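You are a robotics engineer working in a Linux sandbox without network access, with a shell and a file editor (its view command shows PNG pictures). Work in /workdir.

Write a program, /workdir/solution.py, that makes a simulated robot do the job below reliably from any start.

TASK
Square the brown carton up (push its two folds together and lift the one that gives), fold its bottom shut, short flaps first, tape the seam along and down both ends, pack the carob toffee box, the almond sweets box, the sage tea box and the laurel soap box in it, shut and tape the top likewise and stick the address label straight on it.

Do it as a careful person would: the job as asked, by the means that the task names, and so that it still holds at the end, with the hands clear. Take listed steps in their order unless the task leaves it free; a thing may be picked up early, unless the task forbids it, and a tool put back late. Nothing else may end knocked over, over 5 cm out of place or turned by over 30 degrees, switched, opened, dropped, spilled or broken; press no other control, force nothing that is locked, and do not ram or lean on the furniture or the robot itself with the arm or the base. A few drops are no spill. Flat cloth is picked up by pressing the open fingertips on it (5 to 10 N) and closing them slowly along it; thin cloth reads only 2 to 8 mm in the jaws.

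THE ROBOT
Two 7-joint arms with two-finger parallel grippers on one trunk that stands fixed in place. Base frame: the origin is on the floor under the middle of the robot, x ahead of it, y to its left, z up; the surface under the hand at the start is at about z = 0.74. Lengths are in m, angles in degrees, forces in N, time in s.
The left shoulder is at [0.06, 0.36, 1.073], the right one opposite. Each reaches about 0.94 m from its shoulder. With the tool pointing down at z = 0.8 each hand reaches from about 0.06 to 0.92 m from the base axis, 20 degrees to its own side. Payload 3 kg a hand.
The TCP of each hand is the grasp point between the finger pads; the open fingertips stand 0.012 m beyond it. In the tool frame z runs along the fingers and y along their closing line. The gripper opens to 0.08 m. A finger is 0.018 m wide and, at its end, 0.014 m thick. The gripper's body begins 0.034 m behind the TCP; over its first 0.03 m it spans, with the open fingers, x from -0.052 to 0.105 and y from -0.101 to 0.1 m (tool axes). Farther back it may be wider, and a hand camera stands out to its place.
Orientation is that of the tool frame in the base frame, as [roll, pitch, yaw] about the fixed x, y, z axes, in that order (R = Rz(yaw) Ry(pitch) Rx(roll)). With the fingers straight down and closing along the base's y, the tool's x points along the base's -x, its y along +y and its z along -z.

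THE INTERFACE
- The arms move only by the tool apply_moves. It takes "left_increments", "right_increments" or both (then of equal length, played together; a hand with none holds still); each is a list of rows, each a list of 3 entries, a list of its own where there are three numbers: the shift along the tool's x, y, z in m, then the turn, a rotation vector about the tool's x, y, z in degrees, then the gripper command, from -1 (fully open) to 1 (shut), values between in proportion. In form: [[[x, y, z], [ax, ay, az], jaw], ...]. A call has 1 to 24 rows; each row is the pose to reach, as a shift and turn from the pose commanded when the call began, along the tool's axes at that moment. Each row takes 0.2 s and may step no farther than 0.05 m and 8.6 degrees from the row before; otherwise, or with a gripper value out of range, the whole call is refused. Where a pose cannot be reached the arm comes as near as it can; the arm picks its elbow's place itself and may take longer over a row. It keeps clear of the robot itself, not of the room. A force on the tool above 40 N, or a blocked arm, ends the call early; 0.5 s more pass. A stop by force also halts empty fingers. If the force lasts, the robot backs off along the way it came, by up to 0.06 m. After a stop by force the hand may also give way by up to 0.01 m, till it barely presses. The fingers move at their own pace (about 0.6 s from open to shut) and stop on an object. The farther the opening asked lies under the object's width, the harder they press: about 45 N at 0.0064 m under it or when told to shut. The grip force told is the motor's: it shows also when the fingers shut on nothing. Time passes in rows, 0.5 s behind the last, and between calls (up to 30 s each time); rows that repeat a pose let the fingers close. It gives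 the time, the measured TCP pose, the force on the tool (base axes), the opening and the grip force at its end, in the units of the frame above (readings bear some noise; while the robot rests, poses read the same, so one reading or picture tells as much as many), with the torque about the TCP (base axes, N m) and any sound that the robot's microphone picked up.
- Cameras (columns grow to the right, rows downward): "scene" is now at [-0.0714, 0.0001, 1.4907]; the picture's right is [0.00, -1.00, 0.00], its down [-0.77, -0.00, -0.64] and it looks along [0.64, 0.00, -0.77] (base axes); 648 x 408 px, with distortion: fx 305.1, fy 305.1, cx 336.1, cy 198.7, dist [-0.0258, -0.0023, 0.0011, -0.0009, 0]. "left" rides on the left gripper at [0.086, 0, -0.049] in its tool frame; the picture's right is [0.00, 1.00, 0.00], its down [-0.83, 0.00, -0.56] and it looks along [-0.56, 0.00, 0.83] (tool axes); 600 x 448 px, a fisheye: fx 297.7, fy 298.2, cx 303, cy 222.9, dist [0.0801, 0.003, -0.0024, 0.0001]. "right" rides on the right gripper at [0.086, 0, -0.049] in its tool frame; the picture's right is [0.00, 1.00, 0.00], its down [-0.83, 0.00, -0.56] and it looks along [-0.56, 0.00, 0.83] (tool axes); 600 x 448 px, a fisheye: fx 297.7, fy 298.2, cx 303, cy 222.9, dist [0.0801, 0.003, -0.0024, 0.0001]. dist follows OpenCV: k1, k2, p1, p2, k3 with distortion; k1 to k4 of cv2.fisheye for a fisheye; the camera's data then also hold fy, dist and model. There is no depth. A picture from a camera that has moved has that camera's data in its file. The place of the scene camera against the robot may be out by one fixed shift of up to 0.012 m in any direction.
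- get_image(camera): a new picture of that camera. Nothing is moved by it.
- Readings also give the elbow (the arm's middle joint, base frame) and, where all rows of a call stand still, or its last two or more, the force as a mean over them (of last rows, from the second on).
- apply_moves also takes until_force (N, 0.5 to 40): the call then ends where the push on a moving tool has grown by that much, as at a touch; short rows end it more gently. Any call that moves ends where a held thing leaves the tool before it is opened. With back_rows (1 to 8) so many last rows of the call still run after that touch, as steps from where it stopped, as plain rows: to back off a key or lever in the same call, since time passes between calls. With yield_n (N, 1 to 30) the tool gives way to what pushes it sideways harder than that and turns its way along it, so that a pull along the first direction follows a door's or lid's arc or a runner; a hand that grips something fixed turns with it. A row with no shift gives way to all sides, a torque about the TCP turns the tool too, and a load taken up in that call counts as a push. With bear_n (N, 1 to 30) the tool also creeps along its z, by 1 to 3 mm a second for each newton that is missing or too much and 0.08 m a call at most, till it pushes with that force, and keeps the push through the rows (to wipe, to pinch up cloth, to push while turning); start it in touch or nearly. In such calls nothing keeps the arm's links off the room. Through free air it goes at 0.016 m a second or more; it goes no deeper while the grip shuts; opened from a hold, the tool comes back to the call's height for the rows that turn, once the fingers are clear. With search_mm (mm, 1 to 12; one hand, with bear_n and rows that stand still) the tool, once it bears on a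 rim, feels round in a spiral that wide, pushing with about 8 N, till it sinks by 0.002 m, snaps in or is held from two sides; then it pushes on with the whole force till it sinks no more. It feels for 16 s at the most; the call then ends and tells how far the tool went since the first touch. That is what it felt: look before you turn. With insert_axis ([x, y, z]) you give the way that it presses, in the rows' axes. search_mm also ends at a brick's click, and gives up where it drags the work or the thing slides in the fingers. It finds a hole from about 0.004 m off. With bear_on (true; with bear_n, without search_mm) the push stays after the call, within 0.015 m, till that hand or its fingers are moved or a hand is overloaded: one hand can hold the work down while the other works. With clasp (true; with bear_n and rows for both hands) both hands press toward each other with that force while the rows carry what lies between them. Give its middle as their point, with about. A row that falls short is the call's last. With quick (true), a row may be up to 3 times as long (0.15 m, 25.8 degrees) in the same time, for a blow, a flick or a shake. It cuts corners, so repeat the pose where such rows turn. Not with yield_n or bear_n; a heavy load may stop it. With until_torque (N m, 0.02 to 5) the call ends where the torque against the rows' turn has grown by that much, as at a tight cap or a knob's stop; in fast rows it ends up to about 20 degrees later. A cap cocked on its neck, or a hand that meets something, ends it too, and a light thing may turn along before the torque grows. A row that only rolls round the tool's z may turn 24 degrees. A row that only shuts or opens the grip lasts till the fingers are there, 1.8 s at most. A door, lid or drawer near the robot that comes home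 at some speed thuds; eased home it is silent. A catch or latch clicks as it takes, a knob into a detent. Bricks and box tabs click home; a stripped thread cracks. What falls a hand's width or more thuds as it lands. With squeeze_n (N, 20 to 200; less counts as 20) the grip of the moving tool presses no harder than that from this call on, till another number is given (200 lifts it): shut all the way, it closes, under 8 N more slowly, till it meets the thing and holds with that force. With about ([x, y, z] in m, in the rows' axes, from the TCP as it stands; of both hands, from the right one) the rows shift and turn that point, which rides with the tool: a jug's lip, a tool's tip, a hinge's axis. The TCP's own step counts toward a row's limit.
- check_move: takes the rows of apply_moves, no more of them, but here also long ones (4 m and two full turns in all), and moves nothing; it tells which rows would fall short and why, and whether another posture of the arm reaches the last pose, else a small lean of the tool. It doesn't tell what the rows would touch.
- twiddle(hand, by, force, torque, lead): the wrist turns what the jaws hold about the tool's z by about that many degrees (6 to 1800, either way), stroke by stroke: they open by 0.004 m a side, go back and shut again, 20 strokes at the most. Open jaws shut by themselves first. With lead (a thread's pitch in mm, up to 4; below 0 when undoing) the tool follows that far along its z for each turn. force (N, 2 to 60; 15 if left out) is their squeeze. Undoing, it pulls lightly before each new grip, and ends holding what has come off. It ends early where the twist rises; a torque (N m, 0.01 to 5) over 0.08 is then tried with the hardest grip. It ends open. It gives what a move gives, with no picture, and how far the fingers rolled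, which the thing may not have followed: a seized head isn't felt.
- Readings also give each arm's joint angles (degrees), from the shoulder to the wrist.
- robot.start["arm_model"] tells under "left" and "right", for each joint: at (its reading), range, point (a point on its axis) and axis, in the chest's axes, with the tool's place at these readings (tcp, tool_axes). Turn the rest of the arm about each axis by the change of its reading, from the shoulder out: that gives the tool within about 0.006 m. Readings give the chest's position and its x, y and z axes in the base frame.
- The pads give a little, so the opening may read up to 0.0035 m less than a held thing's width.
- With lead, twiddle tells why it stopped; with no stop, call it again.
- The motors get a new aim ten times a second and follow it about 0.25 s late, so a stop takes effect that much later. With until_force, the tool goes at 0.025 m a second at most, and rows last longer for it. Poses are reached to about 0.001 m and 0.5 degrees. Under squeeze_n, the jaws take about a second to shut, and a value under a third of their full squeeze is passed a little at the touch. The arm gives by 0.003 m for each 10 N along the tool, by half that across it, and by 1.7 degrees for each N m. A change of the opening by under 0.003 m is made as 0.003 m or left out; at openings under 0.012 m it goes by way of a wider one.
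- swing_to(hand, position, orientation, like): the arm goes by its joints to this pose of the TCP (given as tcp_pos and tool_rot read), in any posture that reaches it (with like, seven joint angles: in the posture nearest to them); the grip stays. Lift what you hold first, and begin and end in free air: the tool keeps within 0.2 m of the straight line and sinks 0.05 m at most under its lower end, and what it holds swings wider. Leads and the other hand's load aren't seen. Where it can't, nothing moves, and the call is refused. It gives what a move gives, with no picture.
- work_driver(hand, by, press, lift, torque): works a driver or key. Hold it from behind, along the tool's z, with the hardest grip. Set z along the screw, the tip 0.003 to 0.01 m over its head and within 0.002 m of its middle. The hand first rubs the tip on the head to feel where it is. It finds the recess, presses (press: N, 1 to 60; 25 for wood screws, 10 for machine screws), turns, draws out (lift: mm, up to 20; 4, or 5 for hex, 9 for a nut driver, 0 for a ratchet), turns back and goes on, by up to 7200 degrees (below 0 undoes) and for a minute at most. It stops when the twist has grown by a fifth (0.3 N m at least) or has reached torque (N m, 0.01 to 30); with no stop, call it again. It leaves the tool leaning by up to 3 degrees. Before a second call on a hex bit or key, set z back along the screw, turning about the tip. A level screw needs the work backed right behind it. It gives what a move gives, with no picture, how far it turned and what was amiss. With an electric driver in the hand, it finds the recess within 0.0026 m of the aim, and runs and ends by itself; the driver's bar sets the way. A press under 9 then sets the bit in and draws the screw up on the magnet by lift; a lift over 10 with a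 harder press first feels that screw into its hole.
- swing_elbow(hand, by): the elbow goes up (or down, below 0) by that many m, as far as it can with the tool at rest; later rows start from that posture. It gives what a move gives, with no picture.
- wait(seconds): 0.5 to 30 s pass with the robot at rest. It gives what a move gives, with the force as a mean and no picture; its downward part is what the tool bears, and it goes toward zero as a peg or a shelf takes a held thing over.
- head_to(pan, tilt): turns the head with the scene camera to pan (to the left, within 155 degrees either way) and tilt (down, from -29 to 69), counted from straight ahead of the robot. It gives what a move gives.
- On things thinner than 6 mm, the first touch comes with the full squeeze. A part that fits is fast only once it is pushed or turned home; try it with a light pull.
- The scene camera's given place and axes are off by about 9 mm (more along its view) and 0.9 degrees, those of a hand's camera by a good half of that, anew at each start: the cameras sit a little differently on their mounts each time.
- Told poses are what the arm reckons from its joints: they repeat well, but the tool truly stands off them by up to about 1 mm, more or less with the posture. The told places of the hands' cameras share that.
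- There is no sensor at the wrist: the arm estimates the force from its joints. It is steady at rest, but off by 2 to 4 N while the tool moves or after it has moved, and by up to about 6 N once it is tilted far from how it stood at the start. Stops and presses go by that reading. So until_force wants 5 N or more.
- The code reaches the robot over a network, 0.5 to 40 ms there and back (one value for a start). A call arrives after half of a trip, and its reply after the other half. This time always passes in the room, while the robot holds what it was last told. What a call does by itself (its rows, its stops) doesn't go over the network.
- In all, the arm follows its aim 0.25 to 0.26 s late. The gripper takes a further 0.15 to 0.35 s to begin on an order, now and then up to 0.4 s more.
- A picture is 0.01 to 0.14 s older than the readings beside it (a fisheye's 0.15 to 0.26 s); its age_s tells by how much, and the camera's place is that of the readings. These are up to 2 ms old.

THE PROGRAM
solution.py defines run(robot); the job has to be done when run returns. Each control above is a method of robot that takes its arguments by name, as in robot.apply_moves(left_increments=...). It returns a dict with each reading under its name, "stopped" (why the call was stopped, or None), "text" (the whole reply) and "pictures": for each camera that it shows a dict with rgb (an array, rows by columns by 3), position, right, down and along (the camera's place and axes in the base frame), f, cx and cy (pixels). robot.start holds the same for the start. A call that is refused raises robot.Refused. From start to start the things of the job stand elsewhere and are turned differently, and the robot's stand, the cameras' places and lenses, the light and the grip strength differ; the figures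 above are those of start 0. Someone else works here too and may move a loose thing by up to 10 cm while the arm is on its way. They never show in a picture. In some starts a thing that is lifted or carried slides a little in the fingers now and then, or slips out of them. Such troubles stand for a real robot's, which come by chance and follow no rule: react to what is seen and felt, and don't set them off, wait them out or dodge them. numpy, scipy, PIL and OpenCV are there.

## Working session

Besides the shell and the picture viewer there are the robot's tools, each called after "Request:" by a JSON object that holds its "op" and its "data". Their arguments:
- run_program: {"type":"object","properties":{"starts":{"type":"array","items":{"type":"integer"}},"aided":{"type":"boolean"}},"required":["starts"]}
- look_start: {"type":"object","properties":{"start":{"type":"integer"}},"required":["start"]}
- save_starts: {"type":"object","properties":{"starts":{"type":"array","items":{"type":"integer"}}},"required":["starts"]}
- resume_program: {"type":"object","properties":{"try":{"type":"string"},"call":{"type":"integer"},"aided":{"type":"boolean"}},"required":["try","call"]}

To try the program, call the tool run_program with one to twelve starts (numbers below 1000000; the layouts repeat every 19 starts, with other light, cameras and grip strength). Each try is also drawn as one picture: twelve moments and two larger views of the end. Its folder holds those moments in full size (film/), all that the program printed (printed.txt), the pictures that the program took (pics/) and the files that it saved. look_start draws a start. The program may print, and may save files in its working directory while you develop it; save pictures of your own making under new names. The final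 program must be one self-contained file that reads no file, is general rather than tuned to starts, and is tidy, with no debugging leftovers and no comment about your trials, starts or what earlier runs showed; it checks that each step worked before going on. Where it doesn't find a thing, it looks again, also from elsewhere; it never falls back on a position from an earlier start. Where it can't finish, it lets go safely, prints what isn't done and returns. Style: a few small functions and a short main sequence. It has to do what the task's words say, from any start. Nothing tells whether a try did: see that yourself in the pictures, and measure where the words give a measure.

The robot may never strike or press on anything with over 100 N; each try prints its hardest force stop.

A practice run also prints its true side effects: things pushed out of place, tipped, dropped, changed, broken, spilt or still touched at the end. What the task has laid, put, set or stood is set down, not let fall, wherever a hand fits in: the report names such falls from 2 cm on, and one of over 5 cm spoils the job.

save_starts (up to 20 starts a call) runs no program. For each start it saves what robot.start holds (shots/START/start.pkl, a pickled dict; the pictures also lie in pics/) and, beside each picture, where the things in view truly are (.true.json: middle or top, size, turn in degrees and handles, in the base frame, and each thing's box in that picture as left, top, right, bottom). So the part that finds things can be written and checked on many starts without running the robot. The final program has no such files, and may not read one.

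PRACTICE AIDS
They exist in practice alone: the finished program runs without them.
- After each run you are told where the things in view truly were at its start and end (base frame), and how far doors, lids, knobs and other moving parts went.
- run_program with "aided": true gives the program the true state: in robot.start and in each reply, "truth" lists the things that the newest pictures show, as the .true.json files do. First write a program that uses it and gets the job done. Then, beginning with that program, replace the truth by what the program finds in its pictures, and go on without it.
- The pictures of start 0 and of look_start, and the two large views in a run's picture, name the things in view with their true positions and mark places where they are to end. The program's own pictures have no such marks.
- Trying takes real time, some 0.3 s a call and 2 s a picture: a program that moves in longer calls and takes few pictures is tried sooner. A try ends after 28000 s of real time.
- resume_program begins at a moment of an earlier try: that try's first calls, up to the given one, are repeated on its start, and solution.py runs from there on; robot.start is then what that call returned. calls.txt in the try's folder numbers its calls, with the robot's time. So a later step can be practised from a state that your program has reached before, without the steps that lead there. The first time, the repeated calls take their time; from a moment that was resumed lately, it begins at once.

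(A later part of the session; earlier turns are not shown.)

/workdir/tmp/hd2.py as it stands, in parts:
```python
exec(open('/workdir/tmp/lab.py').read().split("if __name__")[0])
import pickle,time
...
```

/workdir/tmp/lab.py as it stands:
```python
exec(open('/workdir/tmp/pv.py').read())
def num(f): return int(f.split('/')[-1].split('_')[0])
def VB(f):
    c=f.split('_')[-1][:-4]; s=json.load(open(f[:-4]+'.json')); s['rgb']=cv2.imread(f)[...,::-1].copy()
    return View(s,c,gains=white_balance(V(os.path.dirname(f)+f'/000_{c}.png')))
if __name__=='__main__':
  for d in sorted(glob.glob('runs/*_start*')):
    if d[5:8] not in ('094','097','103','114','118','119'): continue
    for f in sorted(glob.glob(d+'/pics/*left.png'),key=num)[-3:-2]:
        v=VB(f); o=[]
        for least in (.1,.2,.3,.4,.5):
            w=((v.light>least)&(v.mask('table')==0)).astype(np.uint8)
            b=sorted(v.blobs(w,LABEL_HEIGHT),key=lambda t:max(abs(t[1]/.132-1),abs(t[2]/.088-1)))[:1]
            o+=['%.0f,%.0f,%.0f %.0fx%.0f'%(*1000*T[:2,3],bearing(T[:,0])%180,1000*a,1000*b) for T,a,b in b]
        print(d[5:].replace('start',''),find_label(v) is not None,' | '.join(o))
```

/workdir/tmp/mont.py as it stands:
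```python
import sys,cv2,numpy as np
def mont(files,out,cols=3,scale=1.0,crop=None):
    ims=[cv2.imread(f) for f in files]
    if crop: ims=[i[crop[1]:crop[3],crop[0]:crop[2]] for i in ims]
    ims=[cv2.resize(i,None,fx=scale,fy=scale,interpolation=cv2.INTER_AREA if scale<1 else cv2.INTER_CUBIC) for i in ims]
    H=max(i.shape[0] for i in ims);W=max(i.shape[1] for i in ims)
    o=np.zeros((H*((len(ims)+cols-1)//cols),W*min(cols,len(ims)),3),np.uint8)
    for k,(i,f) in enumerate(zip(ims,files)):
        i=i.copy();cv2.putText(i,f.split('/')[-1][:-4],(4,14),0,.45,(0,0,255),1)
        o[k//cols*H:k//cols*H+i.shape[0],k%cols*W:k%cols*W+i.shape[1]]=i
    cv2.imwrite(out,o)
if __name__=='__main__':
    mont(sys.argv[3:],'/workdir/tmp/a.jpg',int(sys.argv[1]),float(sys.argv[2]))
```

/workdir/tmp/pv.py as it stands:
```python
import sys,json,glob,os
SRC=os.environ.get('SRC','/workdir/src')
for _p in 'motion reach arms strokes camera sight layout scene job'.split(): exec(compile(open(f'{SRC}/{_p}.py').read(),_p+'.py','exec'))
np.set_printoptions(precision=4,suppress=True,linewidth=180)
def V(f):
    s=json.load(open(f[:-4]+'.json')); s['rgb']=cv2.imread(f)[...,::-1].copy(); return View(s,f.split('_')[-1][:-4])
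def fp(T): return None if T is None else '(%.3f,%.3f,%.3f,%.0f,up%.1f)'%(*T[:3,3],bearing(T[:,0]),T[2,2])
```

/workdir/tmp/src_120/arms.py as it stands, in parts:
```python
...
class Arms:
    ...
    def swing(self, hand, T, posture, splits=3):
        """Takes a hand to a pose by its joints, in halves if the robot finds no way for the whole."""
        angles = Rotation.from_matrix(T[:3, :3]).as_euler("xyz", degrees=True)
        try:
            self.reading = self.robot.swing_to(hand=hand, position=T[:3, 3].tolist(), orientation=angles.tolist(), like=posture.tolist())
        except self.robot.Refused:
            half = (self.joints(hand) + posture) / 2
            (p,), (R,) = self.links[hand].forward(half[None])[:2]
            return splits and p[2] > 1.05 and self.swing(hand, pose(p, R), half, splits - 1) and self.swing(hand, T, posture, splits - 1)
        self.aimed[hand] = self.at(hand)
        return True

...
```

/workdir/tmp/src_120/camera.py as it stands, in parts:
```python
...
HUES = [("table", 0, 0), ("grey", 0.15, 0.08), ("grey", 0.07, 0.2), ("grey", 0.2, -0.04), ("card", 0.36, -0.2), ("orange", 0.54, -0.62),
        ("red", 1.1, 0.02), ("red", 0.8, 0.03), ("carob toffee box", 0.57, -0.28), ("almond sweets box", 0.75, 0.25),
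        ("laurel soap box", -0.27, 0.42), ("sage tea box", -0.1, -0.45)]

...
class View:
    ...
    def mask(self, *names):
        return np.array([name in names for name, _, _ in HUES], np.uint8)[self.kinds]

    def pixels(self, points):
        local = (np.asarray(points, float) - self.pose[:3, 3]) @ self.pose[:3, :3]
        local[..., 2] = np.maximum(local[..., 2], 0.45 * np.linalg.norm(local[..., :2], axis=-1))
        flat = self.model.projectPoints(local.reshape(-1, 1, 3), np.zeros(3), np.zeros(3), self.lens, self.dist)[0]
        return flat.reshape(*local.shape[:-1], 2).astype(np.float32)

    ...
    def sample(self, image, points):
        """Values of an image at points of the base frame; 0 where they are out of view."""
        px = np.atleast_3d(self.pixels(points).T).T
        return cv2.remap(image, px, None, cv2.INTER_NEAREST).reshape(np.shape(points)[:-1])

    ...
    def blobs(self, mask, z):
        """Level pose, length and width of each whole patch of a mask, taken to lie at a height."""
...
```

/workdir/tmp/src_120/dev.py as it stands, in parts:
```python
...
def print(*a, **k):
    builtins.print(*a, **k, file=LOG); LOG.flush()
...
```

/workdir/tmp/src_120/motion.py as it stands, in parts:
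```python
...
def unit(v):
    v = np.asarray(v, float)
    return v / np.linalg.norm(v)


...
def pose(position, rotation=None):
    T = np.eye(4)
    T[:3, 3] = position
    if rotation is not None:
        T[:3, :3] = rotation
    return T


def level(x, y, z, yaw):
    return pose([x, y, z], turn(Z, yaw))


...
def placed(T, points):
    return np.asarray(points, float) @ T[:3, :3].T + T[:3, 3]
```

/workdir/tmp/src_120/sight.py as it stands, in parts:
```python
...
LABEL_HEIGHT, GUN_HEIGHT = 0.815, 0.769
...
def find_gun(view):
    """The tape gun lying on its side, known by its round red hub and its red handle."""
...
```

View /workdir/runs/124_start139/film.png

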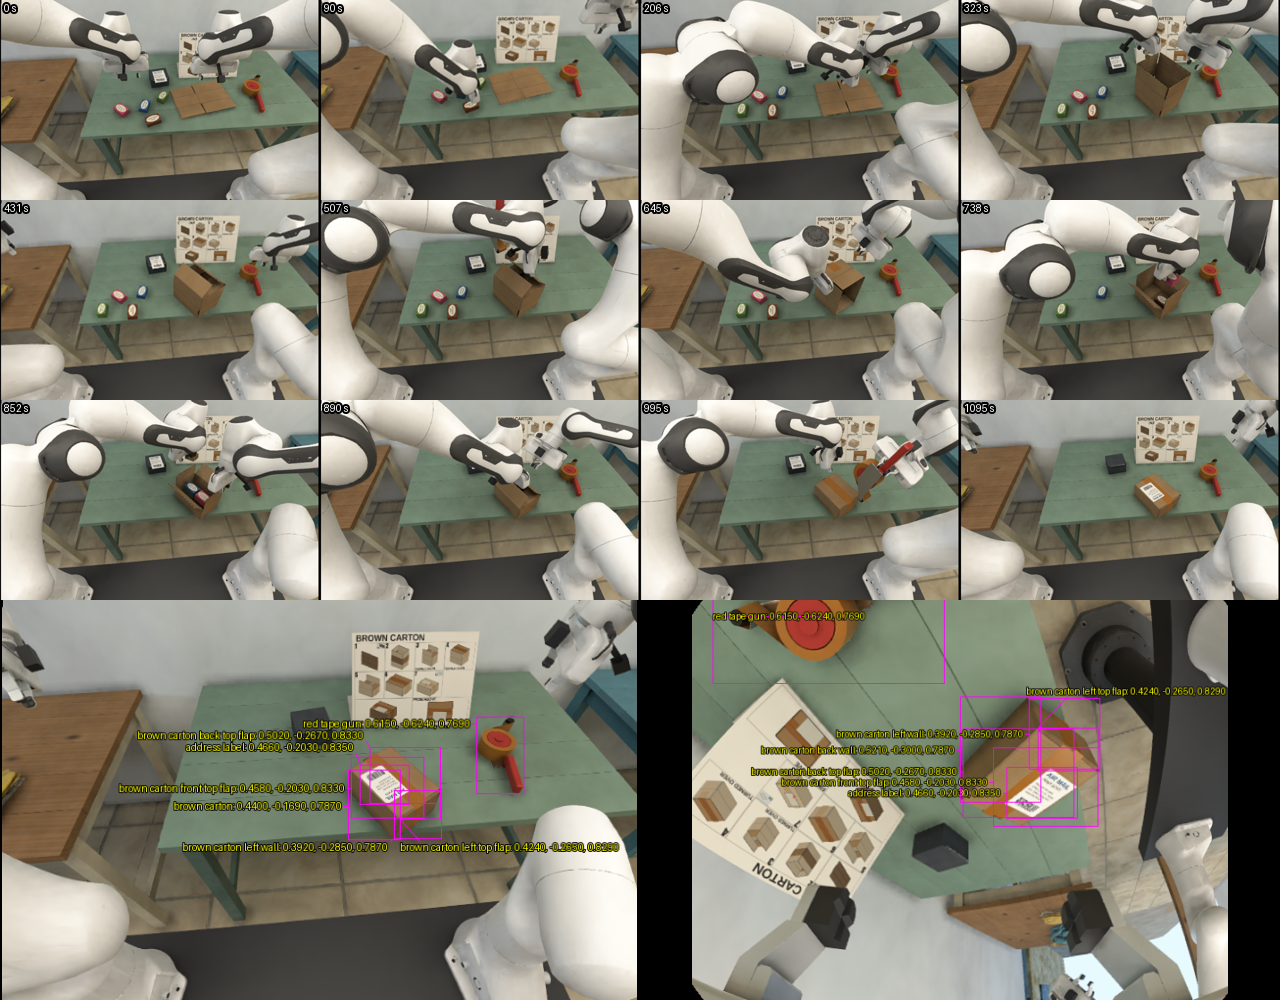

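```bash
cd /workdir; export OMP_NUM_THREADS=1; cat > tmp/ver.py <<'EOF'
exec(open('/workdir/tmp/lab.py').read().split("if __name__")[0])
END={133:(.403,-.159,43),134:(.407,-.195,37),135:(.385,-.12,43),136:(.371,-.17,46),137:(.37,-.111,45),138:(.421,-.082,35),139:(.44,-.169,30),140:(.417,-.088,34),141:(.398,-.103,40),142:(.409,-.028,42),143:(.411,-.115,37),144:(.417,-.125,35)}
def crop(f,p,size,txt):
    v=V(f); i=cv2.imread(f); c=v.pixels(p); r=int(v.lens[0,0]*size/np.linalg.norm(v.pose[:3,3]-p))
    i=cv2.resize(cv2.getRectSubPix(i,(2*r,2*r),tuple(map(float,c))),(290,290),interpolation=cv2.INTER_CUBIC)
    cv2.putText(i,txt+' '+f.split('/')[-1][:5],(2,13),0,.48,(0,0,255),1); return i
def sheet(run,starts,out):
    rows=[]
    for s in starts:
        x,y,a=END[s]; C=level(x,y,.787,a)@pose(-.0765*Y); mid=C[:3,3]
        fs=sorted(glob.glob(f'runs/{run}_start{s}/pics/*.png'),key=num); sc=[f for f in fs if 'scene' in f]
        dbl=[b for a_,b in zip(sc,sc[1:]) if num(b)==num(a_)+1 and num(b)>100]
        eye=lambda f:np.array(json.load(open(f[:-4]+'.json'))['position'])
        mids=[f for f in fs if num(dbl[0])<num(f)<num(dbl[-1]) and 'scene' not in f]
        def boxes(f):
            v=VB(f); g=placed(C,[[u,w,.025] for u in np.linspace(-.09,.09,40) for w in np.linspace(-.06,.06,30)]); return min(v.sample(v.mask(n),g).sum() for n in ('laurel soap box','almond sweets box'))*(eye(f)[2]-.8)/np.linalg.norm(eye(f)-mid)
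        trip=[f for f in mids if 'left' in f and f.replace('%03d_left'%num(f),'%03d_right'%(num(f)+1)) in fs]
        cand=[g for f in trip[-6:] for g in (f,f.replace('%03d_left'%num(f),'%03d_right'%(num(f)+1)))]
        late=[f for f in fs if num(f)>=num(dbl[-1])-2]
        row=[crop(dbl[0],mid+.09*Z,.16,f'{s} bottom'),crop(max(cand,key=boxes),mid+.02*Z,.14,'inside'),crop(sc[-1],mid,.15,'end')]
        for sg in (1,-1):
            p=placed(C,[sg*.1,0,0]); n=sg*C[:3,0]
            def good(f):
                j=json.load(open(f[:-4]+'.json')); d=unit(p-j['position']); return -d@n if d@j['along']>.78 else -2
            row.append(crop(max(late+mids[-24:],key=lambda f:good(f)-.35*(f not in late)),p,.11,'wall%d'%sg))
        row.append(crop(fs[-1],mid,.16,'last'))
        rows.append(np.hstack(row))
    cv2.imwrite(out,np.vstack(rows))
if __name__=='__main__':
    k=int(sys.argv[1]); sheet('124',list(END)[6*k:6*k+6],f'tmp/v{k}.jpg')
EOF
python3 tmp/ver.py 0 & python3 tmp/ver.py 1; wait
```

```text
(no output)
```

View /workdir/tmp/v0.jpg

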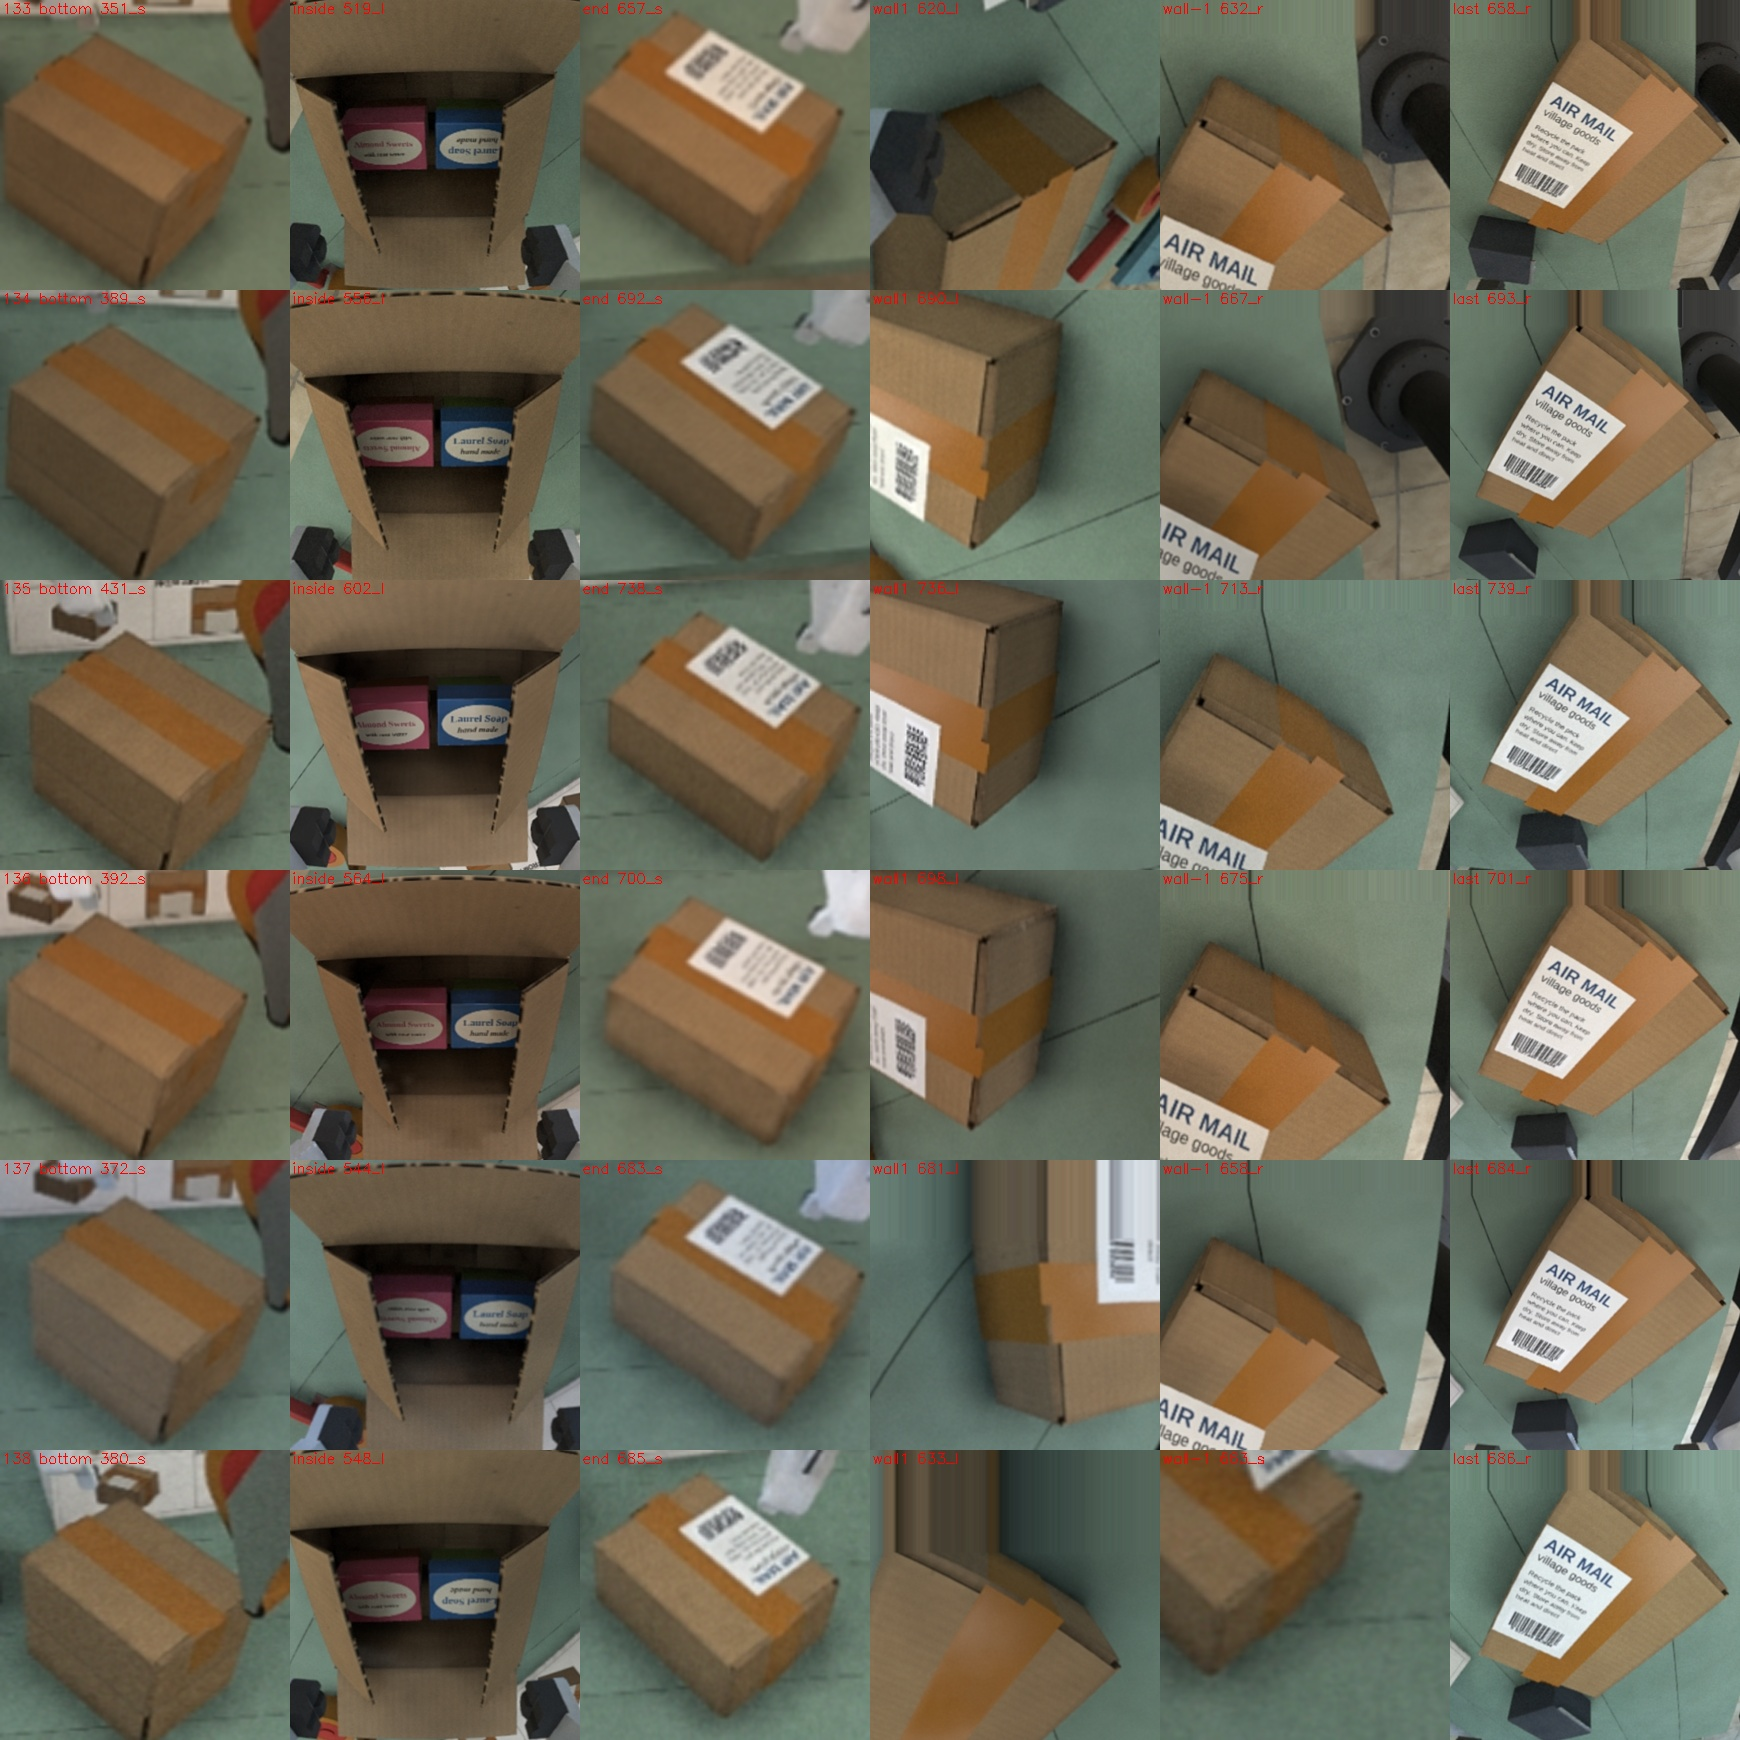

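View /workdir/tmp/v1.jpg

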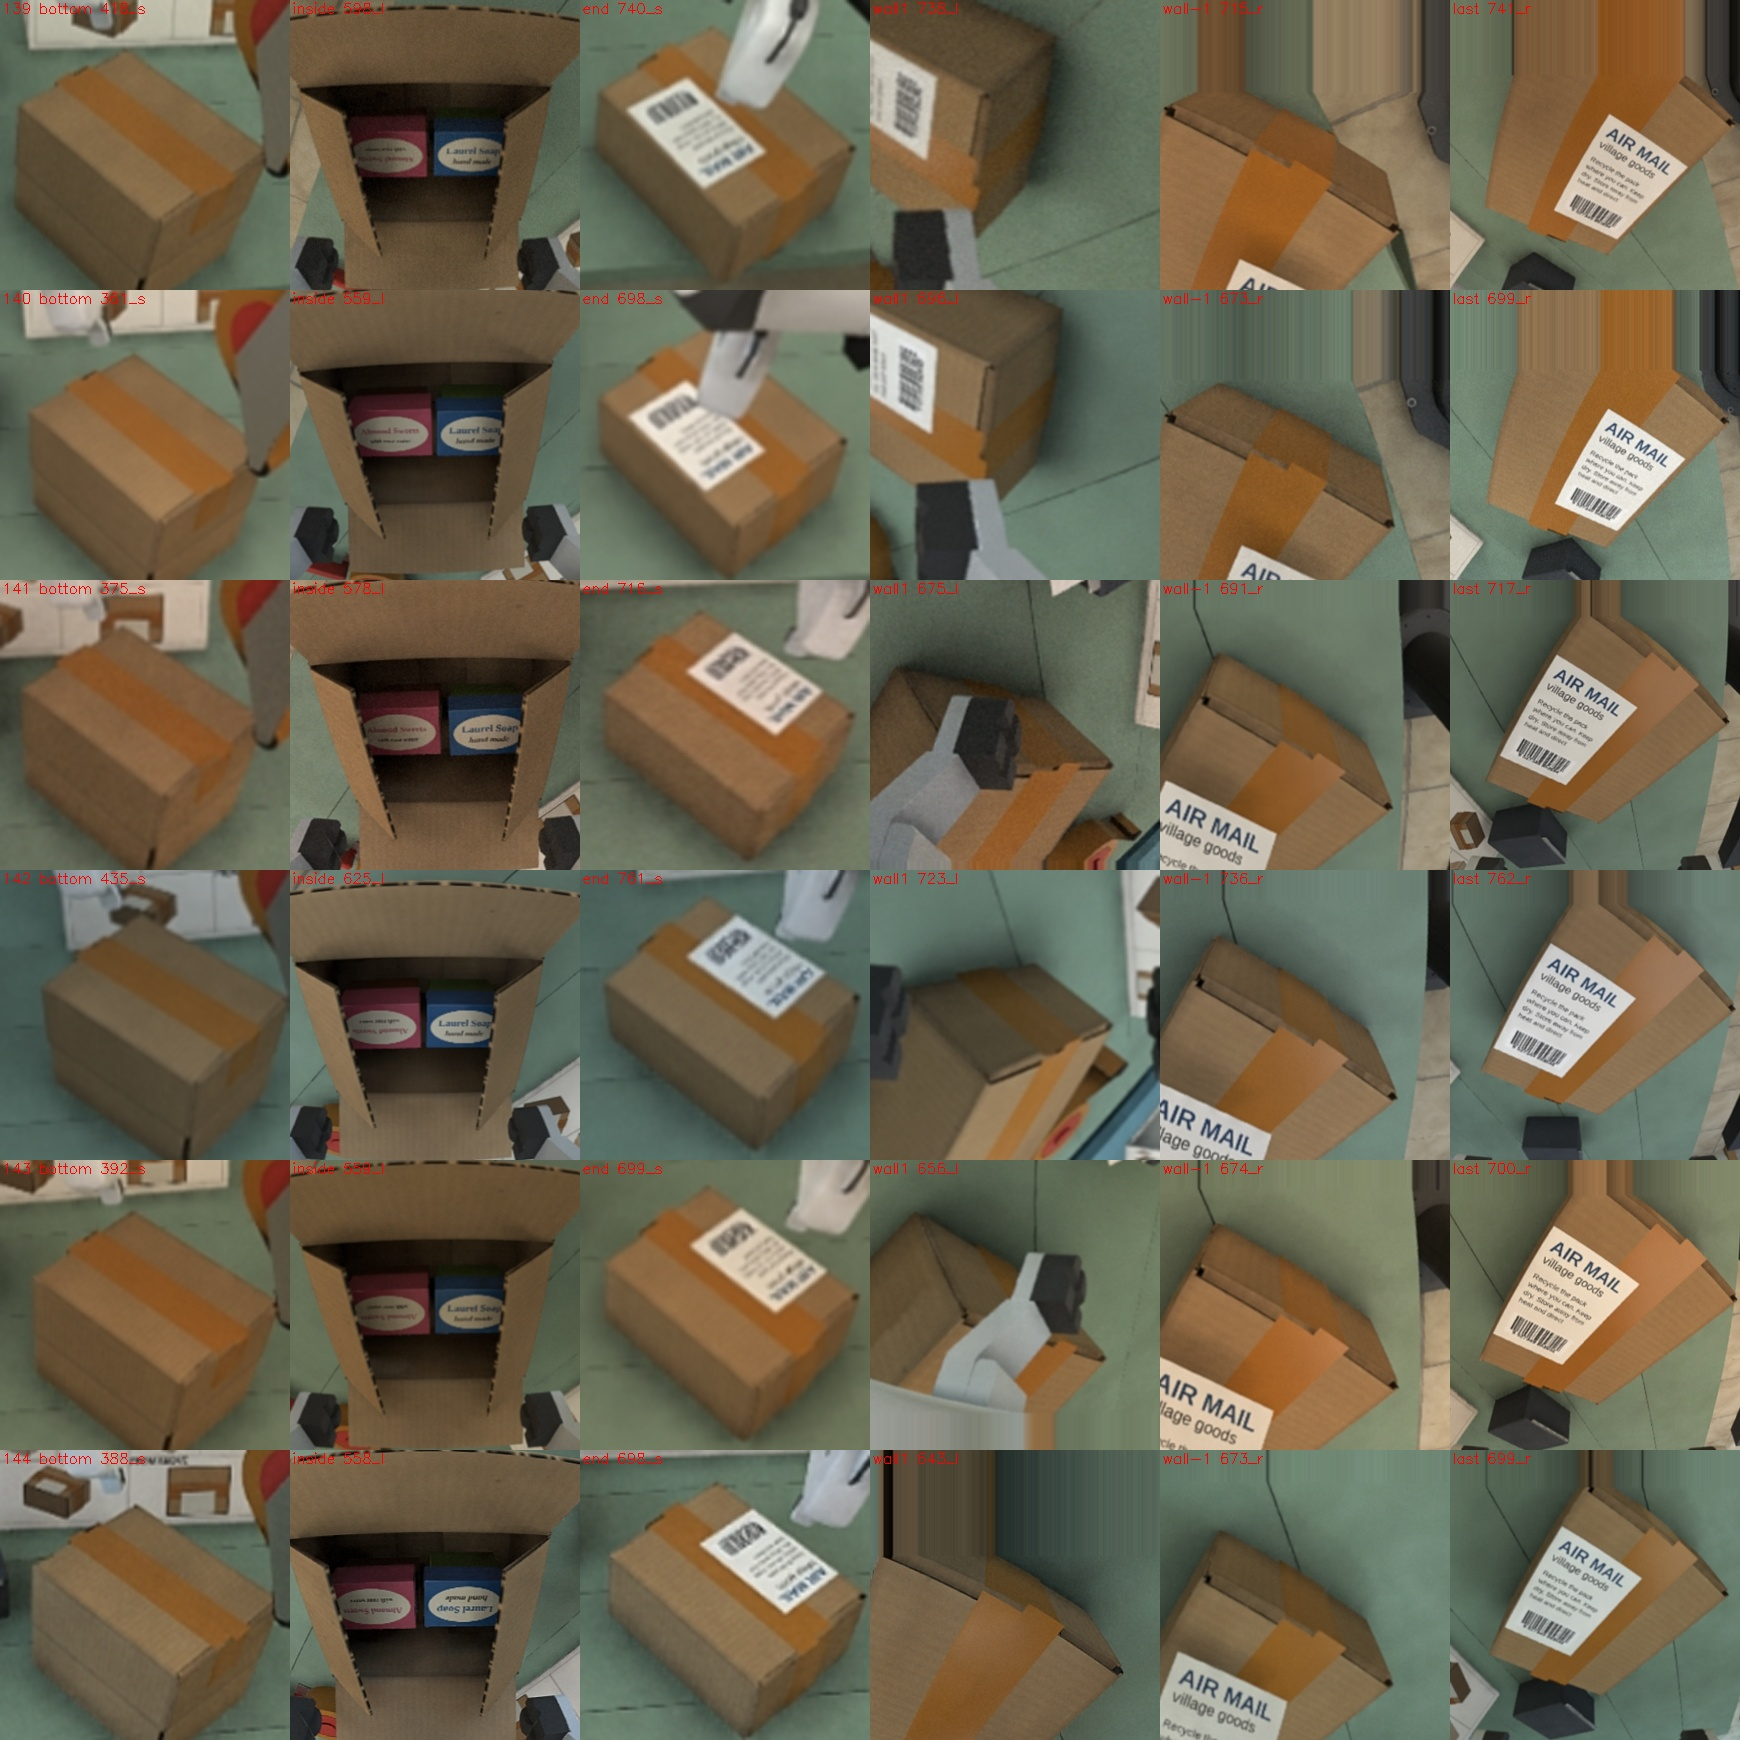

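```bash
cd /workdir; export OMP_NUM_THREADS=1; cmp solution.py runs/124_start139/solution.py && echo same; for s in 135 139 141 142; do echo == $s; grep -v -E "^[0-9]+ [0-9.]+ s [a-z_]+$" runs/124_start$s/calls.txt | head -8; done; head -3 runs/124_start139/calls.txt; python3 -c "
import json;print(json.load(open('runs/124_start139/pics/741_right.json')))"; for s in 135 139 141 142; do echo == $s; ls runs/124_start$s/pics | grep png | sed 's/_\(.\).*/\1/' | tr '\n' ' ' | cut -c90-; echo; done; cat src/dev.py src/devrun.py; cat mk.sh
```

```text
same
== 135
== 139
== 141
== 142
1 1.0 s wait
2 1.1 s get_image
3 1.2 s get_image
{'position': [0.3909, -0.304, 1.0039], 'right': [-0.902, 0.4317, 0.003], 'down': [0.284, 0.5881, 0.7572], 'along': [0.3251, 0.6838, -0.6531], 'f': 297.7, 'cx': 303.0, 'cy': 222.9, 'fy': 298.2, 'dist': [0.0801, 0.003, -0.0024, 0.0001], 'model': 'fisheye', 'age_s': 0.172}
== 135
 059s 074l 092l 099l 112s 118l 133s 138l 156l 161r 169r 175l 192l 199l 200r 201s 209l 210r 211s 217l 218r 219s 229l 230r 231s 235l 236r 237s 247l 248r 249s 253l 254r 255s 266l 267r 268s 276l 277r 278s 286l 287r 288s 294l 295r 296s 300l 301r 302s 306l 307r 308s 313l 314r 315s 321l 322r 323s 329l 330r 331s 339l 340r 341s 349l 350r 351s 356r 362r 365r 372r 373l 374s 429l 430s 431s 441r 450l 451r 452s 461l 462r 463s 471l 472r 473s 483l 484r 485s 489l 490r 491s 495l 496r 497s 502l 511l 512r 513s 523l 532l 533r 534s 543l 552l 553r 554s 565r 574l 575r 576s 588l 589r 590s 596l 597r 598s 602l 603r 604s 612l 613r 614s 617r 623r 626r 632r 633l 634s 684l 685s 686s 696r 699l 713r 714l 715r 716s 736l 737r 738s 739r 

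== 139
 060s 072l 086s 092l 110l 117l 134l 141l 142r 143s 152l 153r 154s 161l 162r 163s 173l 174r 175s 179l 180r 181s 191l 192r 193s 197l 198r 199s 211l 212r 213s 217l 218r 219s 227l 228r 229s 235l 236r 237s 241l 242r 243s 249l 250r 251s 256l 257r 258s 264l 265r 266s 272l 273r 274s 278l 279r 280s 289l 290r 291s 294r 300r 308s 312s 315s 318s 321s 324l 327l 332r 337r 344r 347r 355r 356l 359s 416l 417s 418s 428r 435l 436r 437s 446l 447r 448s 454l 455r 456s 466l 467r 468s 472l 473r 474s 478l 479r 480s 485l 494l 495r 496s 505l 514l 515r 516s 525l 538s 541l 550l 551r 552s 561l 570l 571r 572s 584l 585r 586s 592l 593r 594s 598l 599r 600s 608l 609r 610s 613r 619r 622r 632r 633l 634s 684l 685s 686s 696r 699l 715r 716l 717r 718s 738l 739r 740s 741r 

== 141
 059s 071l 090l 096l 111s 117r 125r 131l 149l 156l 157r 158s 167l 168r 169s 176l 177r 178s 188l 189r 190s 194l 195r 196s 206l 207r 208s 212l 213r 214s 225l 226r 227s 231l 232r 233s 241l 242r 243s 249l 250r 251s 255l 256r 257s 261l 262r 263s 268l 269r 270s 274l 275r 276s 282l 283r 284s 288l 289r 290s 299l 300r 301s 305r 311r 314r 321r 322l 323s 373l 374s 375s 385r 392l 393r 394s 403l 404r 405s 413l 414r 415s 425l 426r 427s 431l 432r 433s 437l 438r 439s 444l 455l 456r 457s 468l 477l 478r 479s 489l 498l 499r 500s 509l 520s 523l 536s 539l 548l 549r 550s 562l 563r 564s 570l 571r 572s 578l 579r 580s 588l 589r 590s 594r 600r 603r 608r 609l 610s 660l 661s 662s 672r 675l 691r 692l 693r 694s 714l 715r 716s 717r 

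== 142
 058s 071l 090l 097l 115l 121r 138r 147r 155r 162r 178r 185l 202s 206l 207r 208s 216l 217r 218s 223l 224r 225s 235l 236r 237s 241l 242r 243s 253l 254r 255s 263l 264r 265s 276l 277r 278s 282l 283r 284s 292l 293r 294s 300l 301r 302s 306l 307r 308s 312l 313r 314s 319l 320r 321s 325l 326r 327s 333l 334r 335s 341l 342r 343s 351l 352r 353s 358r 364r 367r 374r 375l 376s 433l 434s 435s 444r 452l 453r 454s 463l 464r 465s 471l 472r 473s 483l 484r 485s 491l 492r 493s 497l 498r 499s 504l 514l 515r 516s 527r 537l 538r 539s 551l 560l 561r 562s 571l 583s 588l 597l 598r 599s 611l 612r 613s 619l 620r 621s 625l 626r 627s 635l 636r 637s 640r 646r 649r 655r 656l 657s 707l 708s 709s 718r 723l 736r 737l 738r 739s 759l 760r 761s 762r 


# ---------------- dev helpers ----------------
import pickle, time
np.set_printoptions(precision=4, suppress=True, linewidth=200)
import builtins
LOG = open('log.txt', 'w')
def print(*a, **k):
    builtins.print(*a, **k, file=LOG); LOG.flush()
class Spy:
    def __init__(s, robot):
        s.r = robot; s.start = robot.start; s.Refused = robot.Refused; s.n = 0; s.truth = {}; s.log = []; s.verbose = True
        s.take(robot.start)
        s.first = robot.start if 'arm_model' in robot.start else MODEL
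    def take(s, o):
        s.fresh = {t['name'].replace('brown carton ', ''): t for t in o.get('truth', [])}
        s.truth.update(s.fresh)
    def __getattr__(s, name):
        def call(**k):
            try: o = getattr(s.r, name)(**k)
            except s.Refused as e: print('  REFUSED', str(e)[:330]); raise
            s.n += 1; s.take(o)
            s.log.append((s.n, name, {a: b for a, b in o.items() if a not in ('pictures', 'text')}))
            if s.verbose and 't' in o:
                hs = [h for h in HANDS if h + '_increments' in k or k.get('hand') == h] or HANDS
                f = lambda v, d=3: '[' + ' '.join(f'{x:.{d}f}' for x in v) + ']'
                extra = [l for l in o['text'].split('\n') if not l.startswith(('t:', 'left_', 'right_', 'chest', 'head', 'left joints', 'right joints', 'stops so far'))]
                extra = [l[:130] for l in extra]
                print(f"#{s.n} {o['t']:.0f}s {name[:5]}", *[f"{h[0].upper()}{f(o[h+'_tcp_pos'])} F{f(o[h+'_force'],1)} w{o[h+'_gripper_width']*1000:.0f}" + (f" q{f(o[h+'_joint angles'],0)}" if s.verbose > 1 else '') for h in hs], s.angles(), *extra)
            elif s.verbose and name == 'get_image':
                print(f"#{s.n} pic {k['camera']}", s.angles())
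            return o
        return call
    def angles(s):
        return ' '.join(''.join(w[0] for w in n.split()[:2]) + f"{t['now']:.1f}" for n, t in sorted(s.fresh.items()) if 'now' in t)
    def show(s, *names):
        for n, t in s.fresh.items():
            if any(m in n for m in names): print('   ', {a: b for a, b in t.items() if a != 'box'})
    def save(s):
        pickle.dump(s.log, open('log.pkl', 'wb'))

def run(robot):
    spy = Spy(robot)
    try:
        main(spy)
    except Exception:
        import traceback; print(traceback.format_exc()); builtins.print(traceback.format_exc()[-600:])
    spy.save()
    print('END', spy.n)

CAM = np.array([[0, 1, 0], [-.8266, 0, -.5628], [-.5628, 0, .8266]]).T
def eye_pose(cam, target, right):
    cam = np.array(cam, float); al = unit(np.array(target) - cam)
    r = unit(np.array(right, float) - al * np.dot(right, al)); R = np.array([r, np.cross(al, r), al]).T @ CAM.T
    u, _, vt = np.linalg.svd(R); R = u @ vt
    return pose(cam - R @ np.array([.086, 0, -.049]), R)

MODEL={'arm_model': {'left': {'at': [6.88, 0.76, 2.13, 116.18, -0.03, 63.05, 9.04], 'range': [[-164.0, 164.0], [-99.0, 99.0], [-164.0, 164.0], [6.0, 174.0], [-164.0, 164.0], [-33.0, 179.0], [-209.0, 119.0]], 'point': [[0.06, 0.36, 0.0], [0.06, 0.36, 0.0], [0.0642, 0.3595, 0.316], [0.1456, 0.3466, 0.3149], [0.5207, 0.287, 0.2144], [0.5207, 0.287, 0.2144], [0.6076, 0.2732, 0.1075]], 'axis': [[0.0, 0.0, -1.0], [0.1198, 0.9928, 0.0], [-0.0132, 0.0016, -0.9999], [0.1567, 0.9876, -0.0005], [-0.8804, 0.1399, 0.4531], [0.157, 0.9876, 0.0], [-0.0002, 0.0001, 1.0]], 'slides': [False, False, False, False, False, False, False], 'tcp': [0.6076, 0.2732, 0.0075], 'tool_axes': [[-1.0, -0.0002, -0.0002], [-0.0002, 1.0, -0.0001], [0.0002, -0.0001, -1.0]]}, 'right': {'at':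 [10.23, -3.97, 4.94, 135.65, 0.46, 48.3, 14.88], 'range': [[-164.0, 164.0], [-99.0, 99.0], [-164.0, 164.0], [6.0, 174.0], [-164.0, 164.0], [-33.0, 179.0], [-209.0, 119.0]], 'point': [[0.06, -0.36, 0.0], [0.06, -0.36, 0.0], [0.0385, -0.3639, 0.3152], [0.1179, -0.3423, 0.3209], [0.4479, -0.2542, 0.1271], [0.4479, -0.2542, 0.1271], [0.533, -0.2316, 0.0201]], 'axis': [[0.0, 0.0, 1.0], [-0.1775, 0.9841, 0.0], [-0.0682, -0.0123, 0.9976], [-0.2614, 0.9652, -0.006], [0.7218, 0.1913, -0.6652], [-0.2563, 0.9666, 0.0], [0.0001, 0.0, -1.0]], 'slides': [False, False, False, False, False, False, False], 'tcp': [0.533, -0.2316, -0.0799], 'tool_axes': [[-1.0, 0.0005, -0.0001], [0.0005, 1.0, 0.0], [0.0001, 0.0, -1.0]]}}, 'chest position': [-0.0001, 0.0001, 1.073], 'chest axes': [[1.0, 0.0004, 0.0], [-0.0004, 1.0, 0.0], [0.0, 0.0, 1.0]]}

# ---------------- dev run ----------------
import base64, traceback
def _mm(v): return '[' + ' '.join('%.0f' % (1000 * x) for x in v) + ']'
def _f(T): return '(%.3f,%.3f,%.0f)' % (*T[:2, 3], bearing(T[:, 0]))
def _wrap(cls, name, after):
    old = getattr(cls, name) if isinstance(cls, type) else cls[name]
    def new(*a, **k):
        t0 = time.process_time(); out = old(*a, **k); after(out, time.process_time() - t0, *a, **k); return out
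    setattr(cls, name, new) if isinstance(cls, type) else cls.__setitem__(name, new)
SPY = None; LAST = {}
def _note(out, dt, s, name, T):
    t = SPY.fresh.get({'label': 'address label', 'tape gun': 'red tape gun'}.get(name, name)); e = ''
    if t and name != 'leaflet': e = 'err%s %.1f' % (_mm(T[:2, 3] - t['centre'][:2]), (bearing(T[:, 0]) - t['yaw'] - 90 * (name == 'label') + 90) % 180 - 90)
    print('  note', name[:6], _f(T), e)
def _true_carton(s):
    t = SPY.truth.get('brown carton')
    if not t: return ''
    c = np.array(t['centre']); loc = (c - s.carton[:3, 3]) @ s.carton[:3, :3]
    if s.shape is not lying: loc[1] -= np.sign(loc[1]) * .077
    return 'err%s yaw%.1f tilt%s' % (_mm(loc[:2]), (t['yaw'] - bearing(s.carton[:, 0]) + 90) % 180 - 90, t['tilt']) + ' ' + ' '.join(''.join(w[0] for w in n.split()[:2]) + '%.0f' % v['now'] for n, v in sorted(SPY.truth.items()) if 'now' in v and (abs(v['now']) > 2.5) and n not in ('back wall', 'right wall'))
def _look(out, dt, s, *o): print('  look', [n for n, v in SHAPES.items() if v is s.shape][0], _f(s.carton), np.round(s.angles).astype(int), 'sh%.2f' % LAST['share'], _true_carton(s), '%.0fs' % dt)
def _fit(out, dt, *a): LAST['share'] = out[1]; LAST.setdefault('all', []).append(round(float(out[1]), 2))
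def _ready(out, dt, s, *c, **k): print('  ready', out, '/', len(c), LAST.get('plans', [])[-len(c):][out], '%.0fs' % dt); LAST['plans'] = []
def _plan(out, dt, s, *a, **k): LAST.setdefault('plans', []).append('%.2f %s' % (out[0], ''.join(h[0] + str(min(int(kind), 2)) for h, kind, q in out[1])))
def _enter(out, dt, s, hand, T, kind, q):
    if kind > 1 or not out:
        last = [o for n, name, o in SPY.log if name == 'swing_to']
        print('  enter', hand, out, 'dq', (last[-1][hand + '_joint angles'] - q).round().astype(int) if out else '', q.round().astype(int))
_wrap(Arms, 'poised', lambda out, *a: out or print('  NOT POISED', LAST.get('plans', [])[-1:]))
_wrap(Scene, 'note', _note); _wrap(Scene, 'look', _look); _wrap(globals(), 'fit_carton', _fit); _wrap(Arms, 'ready', _ready); _wrap(Arms, 'plan', _plan); _wrap(Arms, 'enter', _enter)
_wrap(Arms, 'withdraw', lambda *a: print('  WITHDRAW', LAST.get('plans', [])[-8:], LAST.get('all', [])[-3:]))
_wrap(globals(), 'choose_bench', lambda out, dt, *a: print('  bench', _f(out[0]), 'lean %.0f of %.0f' % (out[1], a[-1]), '%.0fs' % dt))
for _n in ('choose_opening',): _wrap(globals(), _n, lambda out, dt, *a, n=_n: print(' ', n, _f(out), '%.0fs' % dt))
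_wrap(globals(), 'choose_route', lambda out, dt, *a: print('  route', *map(_f, out), '%.0fs' % dt))
_wrap(globals(), 'camera_mounts', lambda out, dt, *a: print('  mounts', *[_mm(T[:3, 3]) + str(Rotation.from_matrix(T[:3, :3]).as_rotvec(degrees=True).round(1)) for T in out.values()]))
def _grip(out, dt, view):
    T = ARMS.at('right'); t = SPY.fresh.get('red tape gun'); f = lambda c, h: '%s ry%.0f' % (_mm(c), np.degrees(np.arctan2((c - h)[2], (h - c)[0])))
    print('  grip', _mm(out), 'true', t and f(*placed(np.linalg.inv(T), [t['centre'], t['handles'][0]])))
_wrap(globals(), 'handle_distances', _grip)
_wrap(Strip, 'push', lambda out, dt, s, n: print('  push %.1f' % out, _mm(placed(np.linalg.inv(s.C), s.roller())), 'C', _mm(s.C[:3, 3])))
_wrap(globals(), 'let_go', lambda *a: print('  LET GO done'))
_init = Failed.__init__
def _failed(s, *a):
    _init(s, *a); print('  FAILED', str(a[0])[:150], *['%s:%d' % (f.name, f.lineno) for f in traceback.extract_stack()[:-1] if f.name not in ('new', 'check') and f.filename.endswith('solution.py')][-5:], LAST.get('plans', [])[-4:], LAST.get('all', [])[-4:]); TROUBLES.append(str(a[0])[:60])
Failed.__init__ = _failed; TROUBLES = []
SHAPES = {'lying': lying, 'bottom': BOTTOM_UP, 'top': TOP_UP, 'end': on_end}
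def _state(scene, k):
    a = scene.arms
    d = {n: v for n, v in scene.__dict__.items() if n not in ('arms', 'shape', 'states')}
    return dict(k=k, scene=d, shape=[n for n, v in SHAPES.items() if v is scene.shape], blocks=a.blocks, opening=a.opening, aimed=a.aimed, first={n: SPY.first[n] for n in ('arm_model', 'chest position', 'chest axes')})
def run(robot):
    global SPY, ARMS
    SPY = spy = Spy(robot); first = 0; now = robot.wait(seconds=0.5)['t'] if RESUME else 0; state = pickle.loads(base64.b64decode(min(RESUME, key=lambda r: abs(r[0] + 0.6 - now))[1])) if RESUME else None; spy.n += bool(RESUME)
    if state: spy.first = state['first']
    spy.start = spy.first; ARMS = arms = Arms(spy); scene = Scene(arms); result = 'DONE'
    if state:
        scene.__dict__.update(state['scene']); scene.shape = SHAPES[state['shape'][0]]; arms.blocks, arms.opening, first = state['blocks'], state['opening'], state['k']; scene.states = [(scene.shape, scene.angles)]; scene.hold(scene.held, scene.holder, scene.grip)
    try:
        for k, step in list(enumerate(STEPS))[first:STOP]:
            print('STEP', k, step.__name__, 'call', spy.n, 't', arms.reading['t']); pickle.dump(dict(_state(scene, k), call=spy.n), open('state%02d.pkl' % k, 'wb'))
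            result = 'in ' + step.__name__; insist(step, scene); result = 'DONE'
        if STOP: pickle.dump(dict(_state(scene, STOP), call=spy.n), open('state%02d.pkl' % STOP, 'wb'))
        finish(scene)
    except Exception as e:
        print(*['%s:%d' % (f.name, f.lineno) for f in traceback.extract_tb(e.__traceback__) if f.name != 'new']); print(LAST.get('plans', [])[-8:], LAST.get('all', [])[-5:]); result += ' ' + repr(e)
        for c in CAMERAS: spy.get_image(camera=c)
    spy.save(); print('END', spy.n, result); builtins.print(result[:100], TROUBLES)
#!/bin/bash
# mk.sh [stop step] [state.pkl] -> dev solution.py
cd /workdir; cat src/{motion,reach,arms,strokes,camera,sight,layout,scene,job,dev,devrun}.py > solution.py
python3 - "$@" >> solution.py <<'PY'
import sys,base64,pickle
a=sys.argv[1:]; print('STOP =',(int(a[0]) or None) if a else None)
R=[]
for f in a[1:]:
    st=pickle.load(open(f,'rb')); log=pickle.load(open(f.rsplit('/',1)[0]+'/log.pkl','rb')); t=[l[2]['t'] for l in log if l[0]<=st['call'] and 't' in l[2]][-1]
    R.append((t,base64.b64encode(open(f,'rb').read()).decode())); print(f,'call',st['call'],'t',t,file=sys.stderr)
print('RESUME =',repr(R))
PY
[ -n "$EXTRA" ] && cat $EXTRA >> solution.py
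python3 -m py_compile solution.py && python3 -m pyflakes solution.py 2>/dev/null | head
```

```bash
cd /workdir; export OMP_NUM_THREADS=1; P=runs/124_start139/pics; cat > tmp/g139.py <<'EOF'
exec(open('/workdir/tmp/lab.py').read().split("if __name__")[0])
for n in '294_right 300_right 308_scene 312_scene 315_scene 318_scene 321_scene 324_left 327_left 332_right 337_right'.split():
    v=VB(f'runs/124_start139/pics/{n}.png'); print(n,fp(find_gun(v)),[(round(a,3),round(b,3)) for _,a,b in v.blobs(v.mask('red'),GUN_HEIGHT+.026)])
EOF
python3 tmp/g139.py; python3 tmp/mont.py 3 0.9 $P/{300_right,308_scene,318_scene,327_left,332_right,337_right}.png; sed -n 272,312p runs/124_start139/calls.txt | tr '\n' ';'
```

```text
294_right (0.609,-0.624,0.769,-12,up1.0) [(np.float64(0.075), np.float64(0.075))]
300_right None []
308_scene None []
312_scene None []
315_scene None []
318_scene None []
321_scene None []
324_left None []
327_left None []
332_right (0.613,-0.624,0.769,-14,up1.0) [(np.float64(0.07), np.float64(0.068)), (np.float64(0.141), np.float64(0.056))]
337_right (0.617,-0.626,0.769,-11,up1.0) [(np.float64(0.075), np.float64(0.075))]
272 421.7 s apply_moves;273 424.2 s apply_moves;274 425.2 s wait;275 430.8 s apply_moves;276 433.7 s apply_moves;277 433.8 s get_image;278 434.9 s apply_moves;279 437.1 s apply_moves;280 438.1 s wait;281 438.1 s get_image;282 439.4 s head_to;283 440.5 s wait;284 440.5 s get_image;285 442.1 s head_to;286 443.2 s wait;287 443.2 s get_image;288 444.5 s head_to;289 445.6 s wait;290 445.6 s get_image;291 448.9 s apply_moves;292 449.9 s wait;293 449.9 s get_image;294 452.6 s apply_moves;295 453.6 s wait;296 453.7 s get_image;297 454.6 s apply_moves;298 458.6 s swing_to;299 459.3 s apply_moves;300 460.4 s wait;301 460.4 s get_image;302 461.8 s apply_moves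;303 466.4 s swing_to;304 468.0 s apply_moves;305 469.0 s wait;306 469.0 s get_image;307 470.4 s apply_moves;308 471.6 s apply_moves;309 474.3 s apply_moves;310 476.4 s apply_moves;311 477.5 s apply_moves;312 477.6 s get_image;
```

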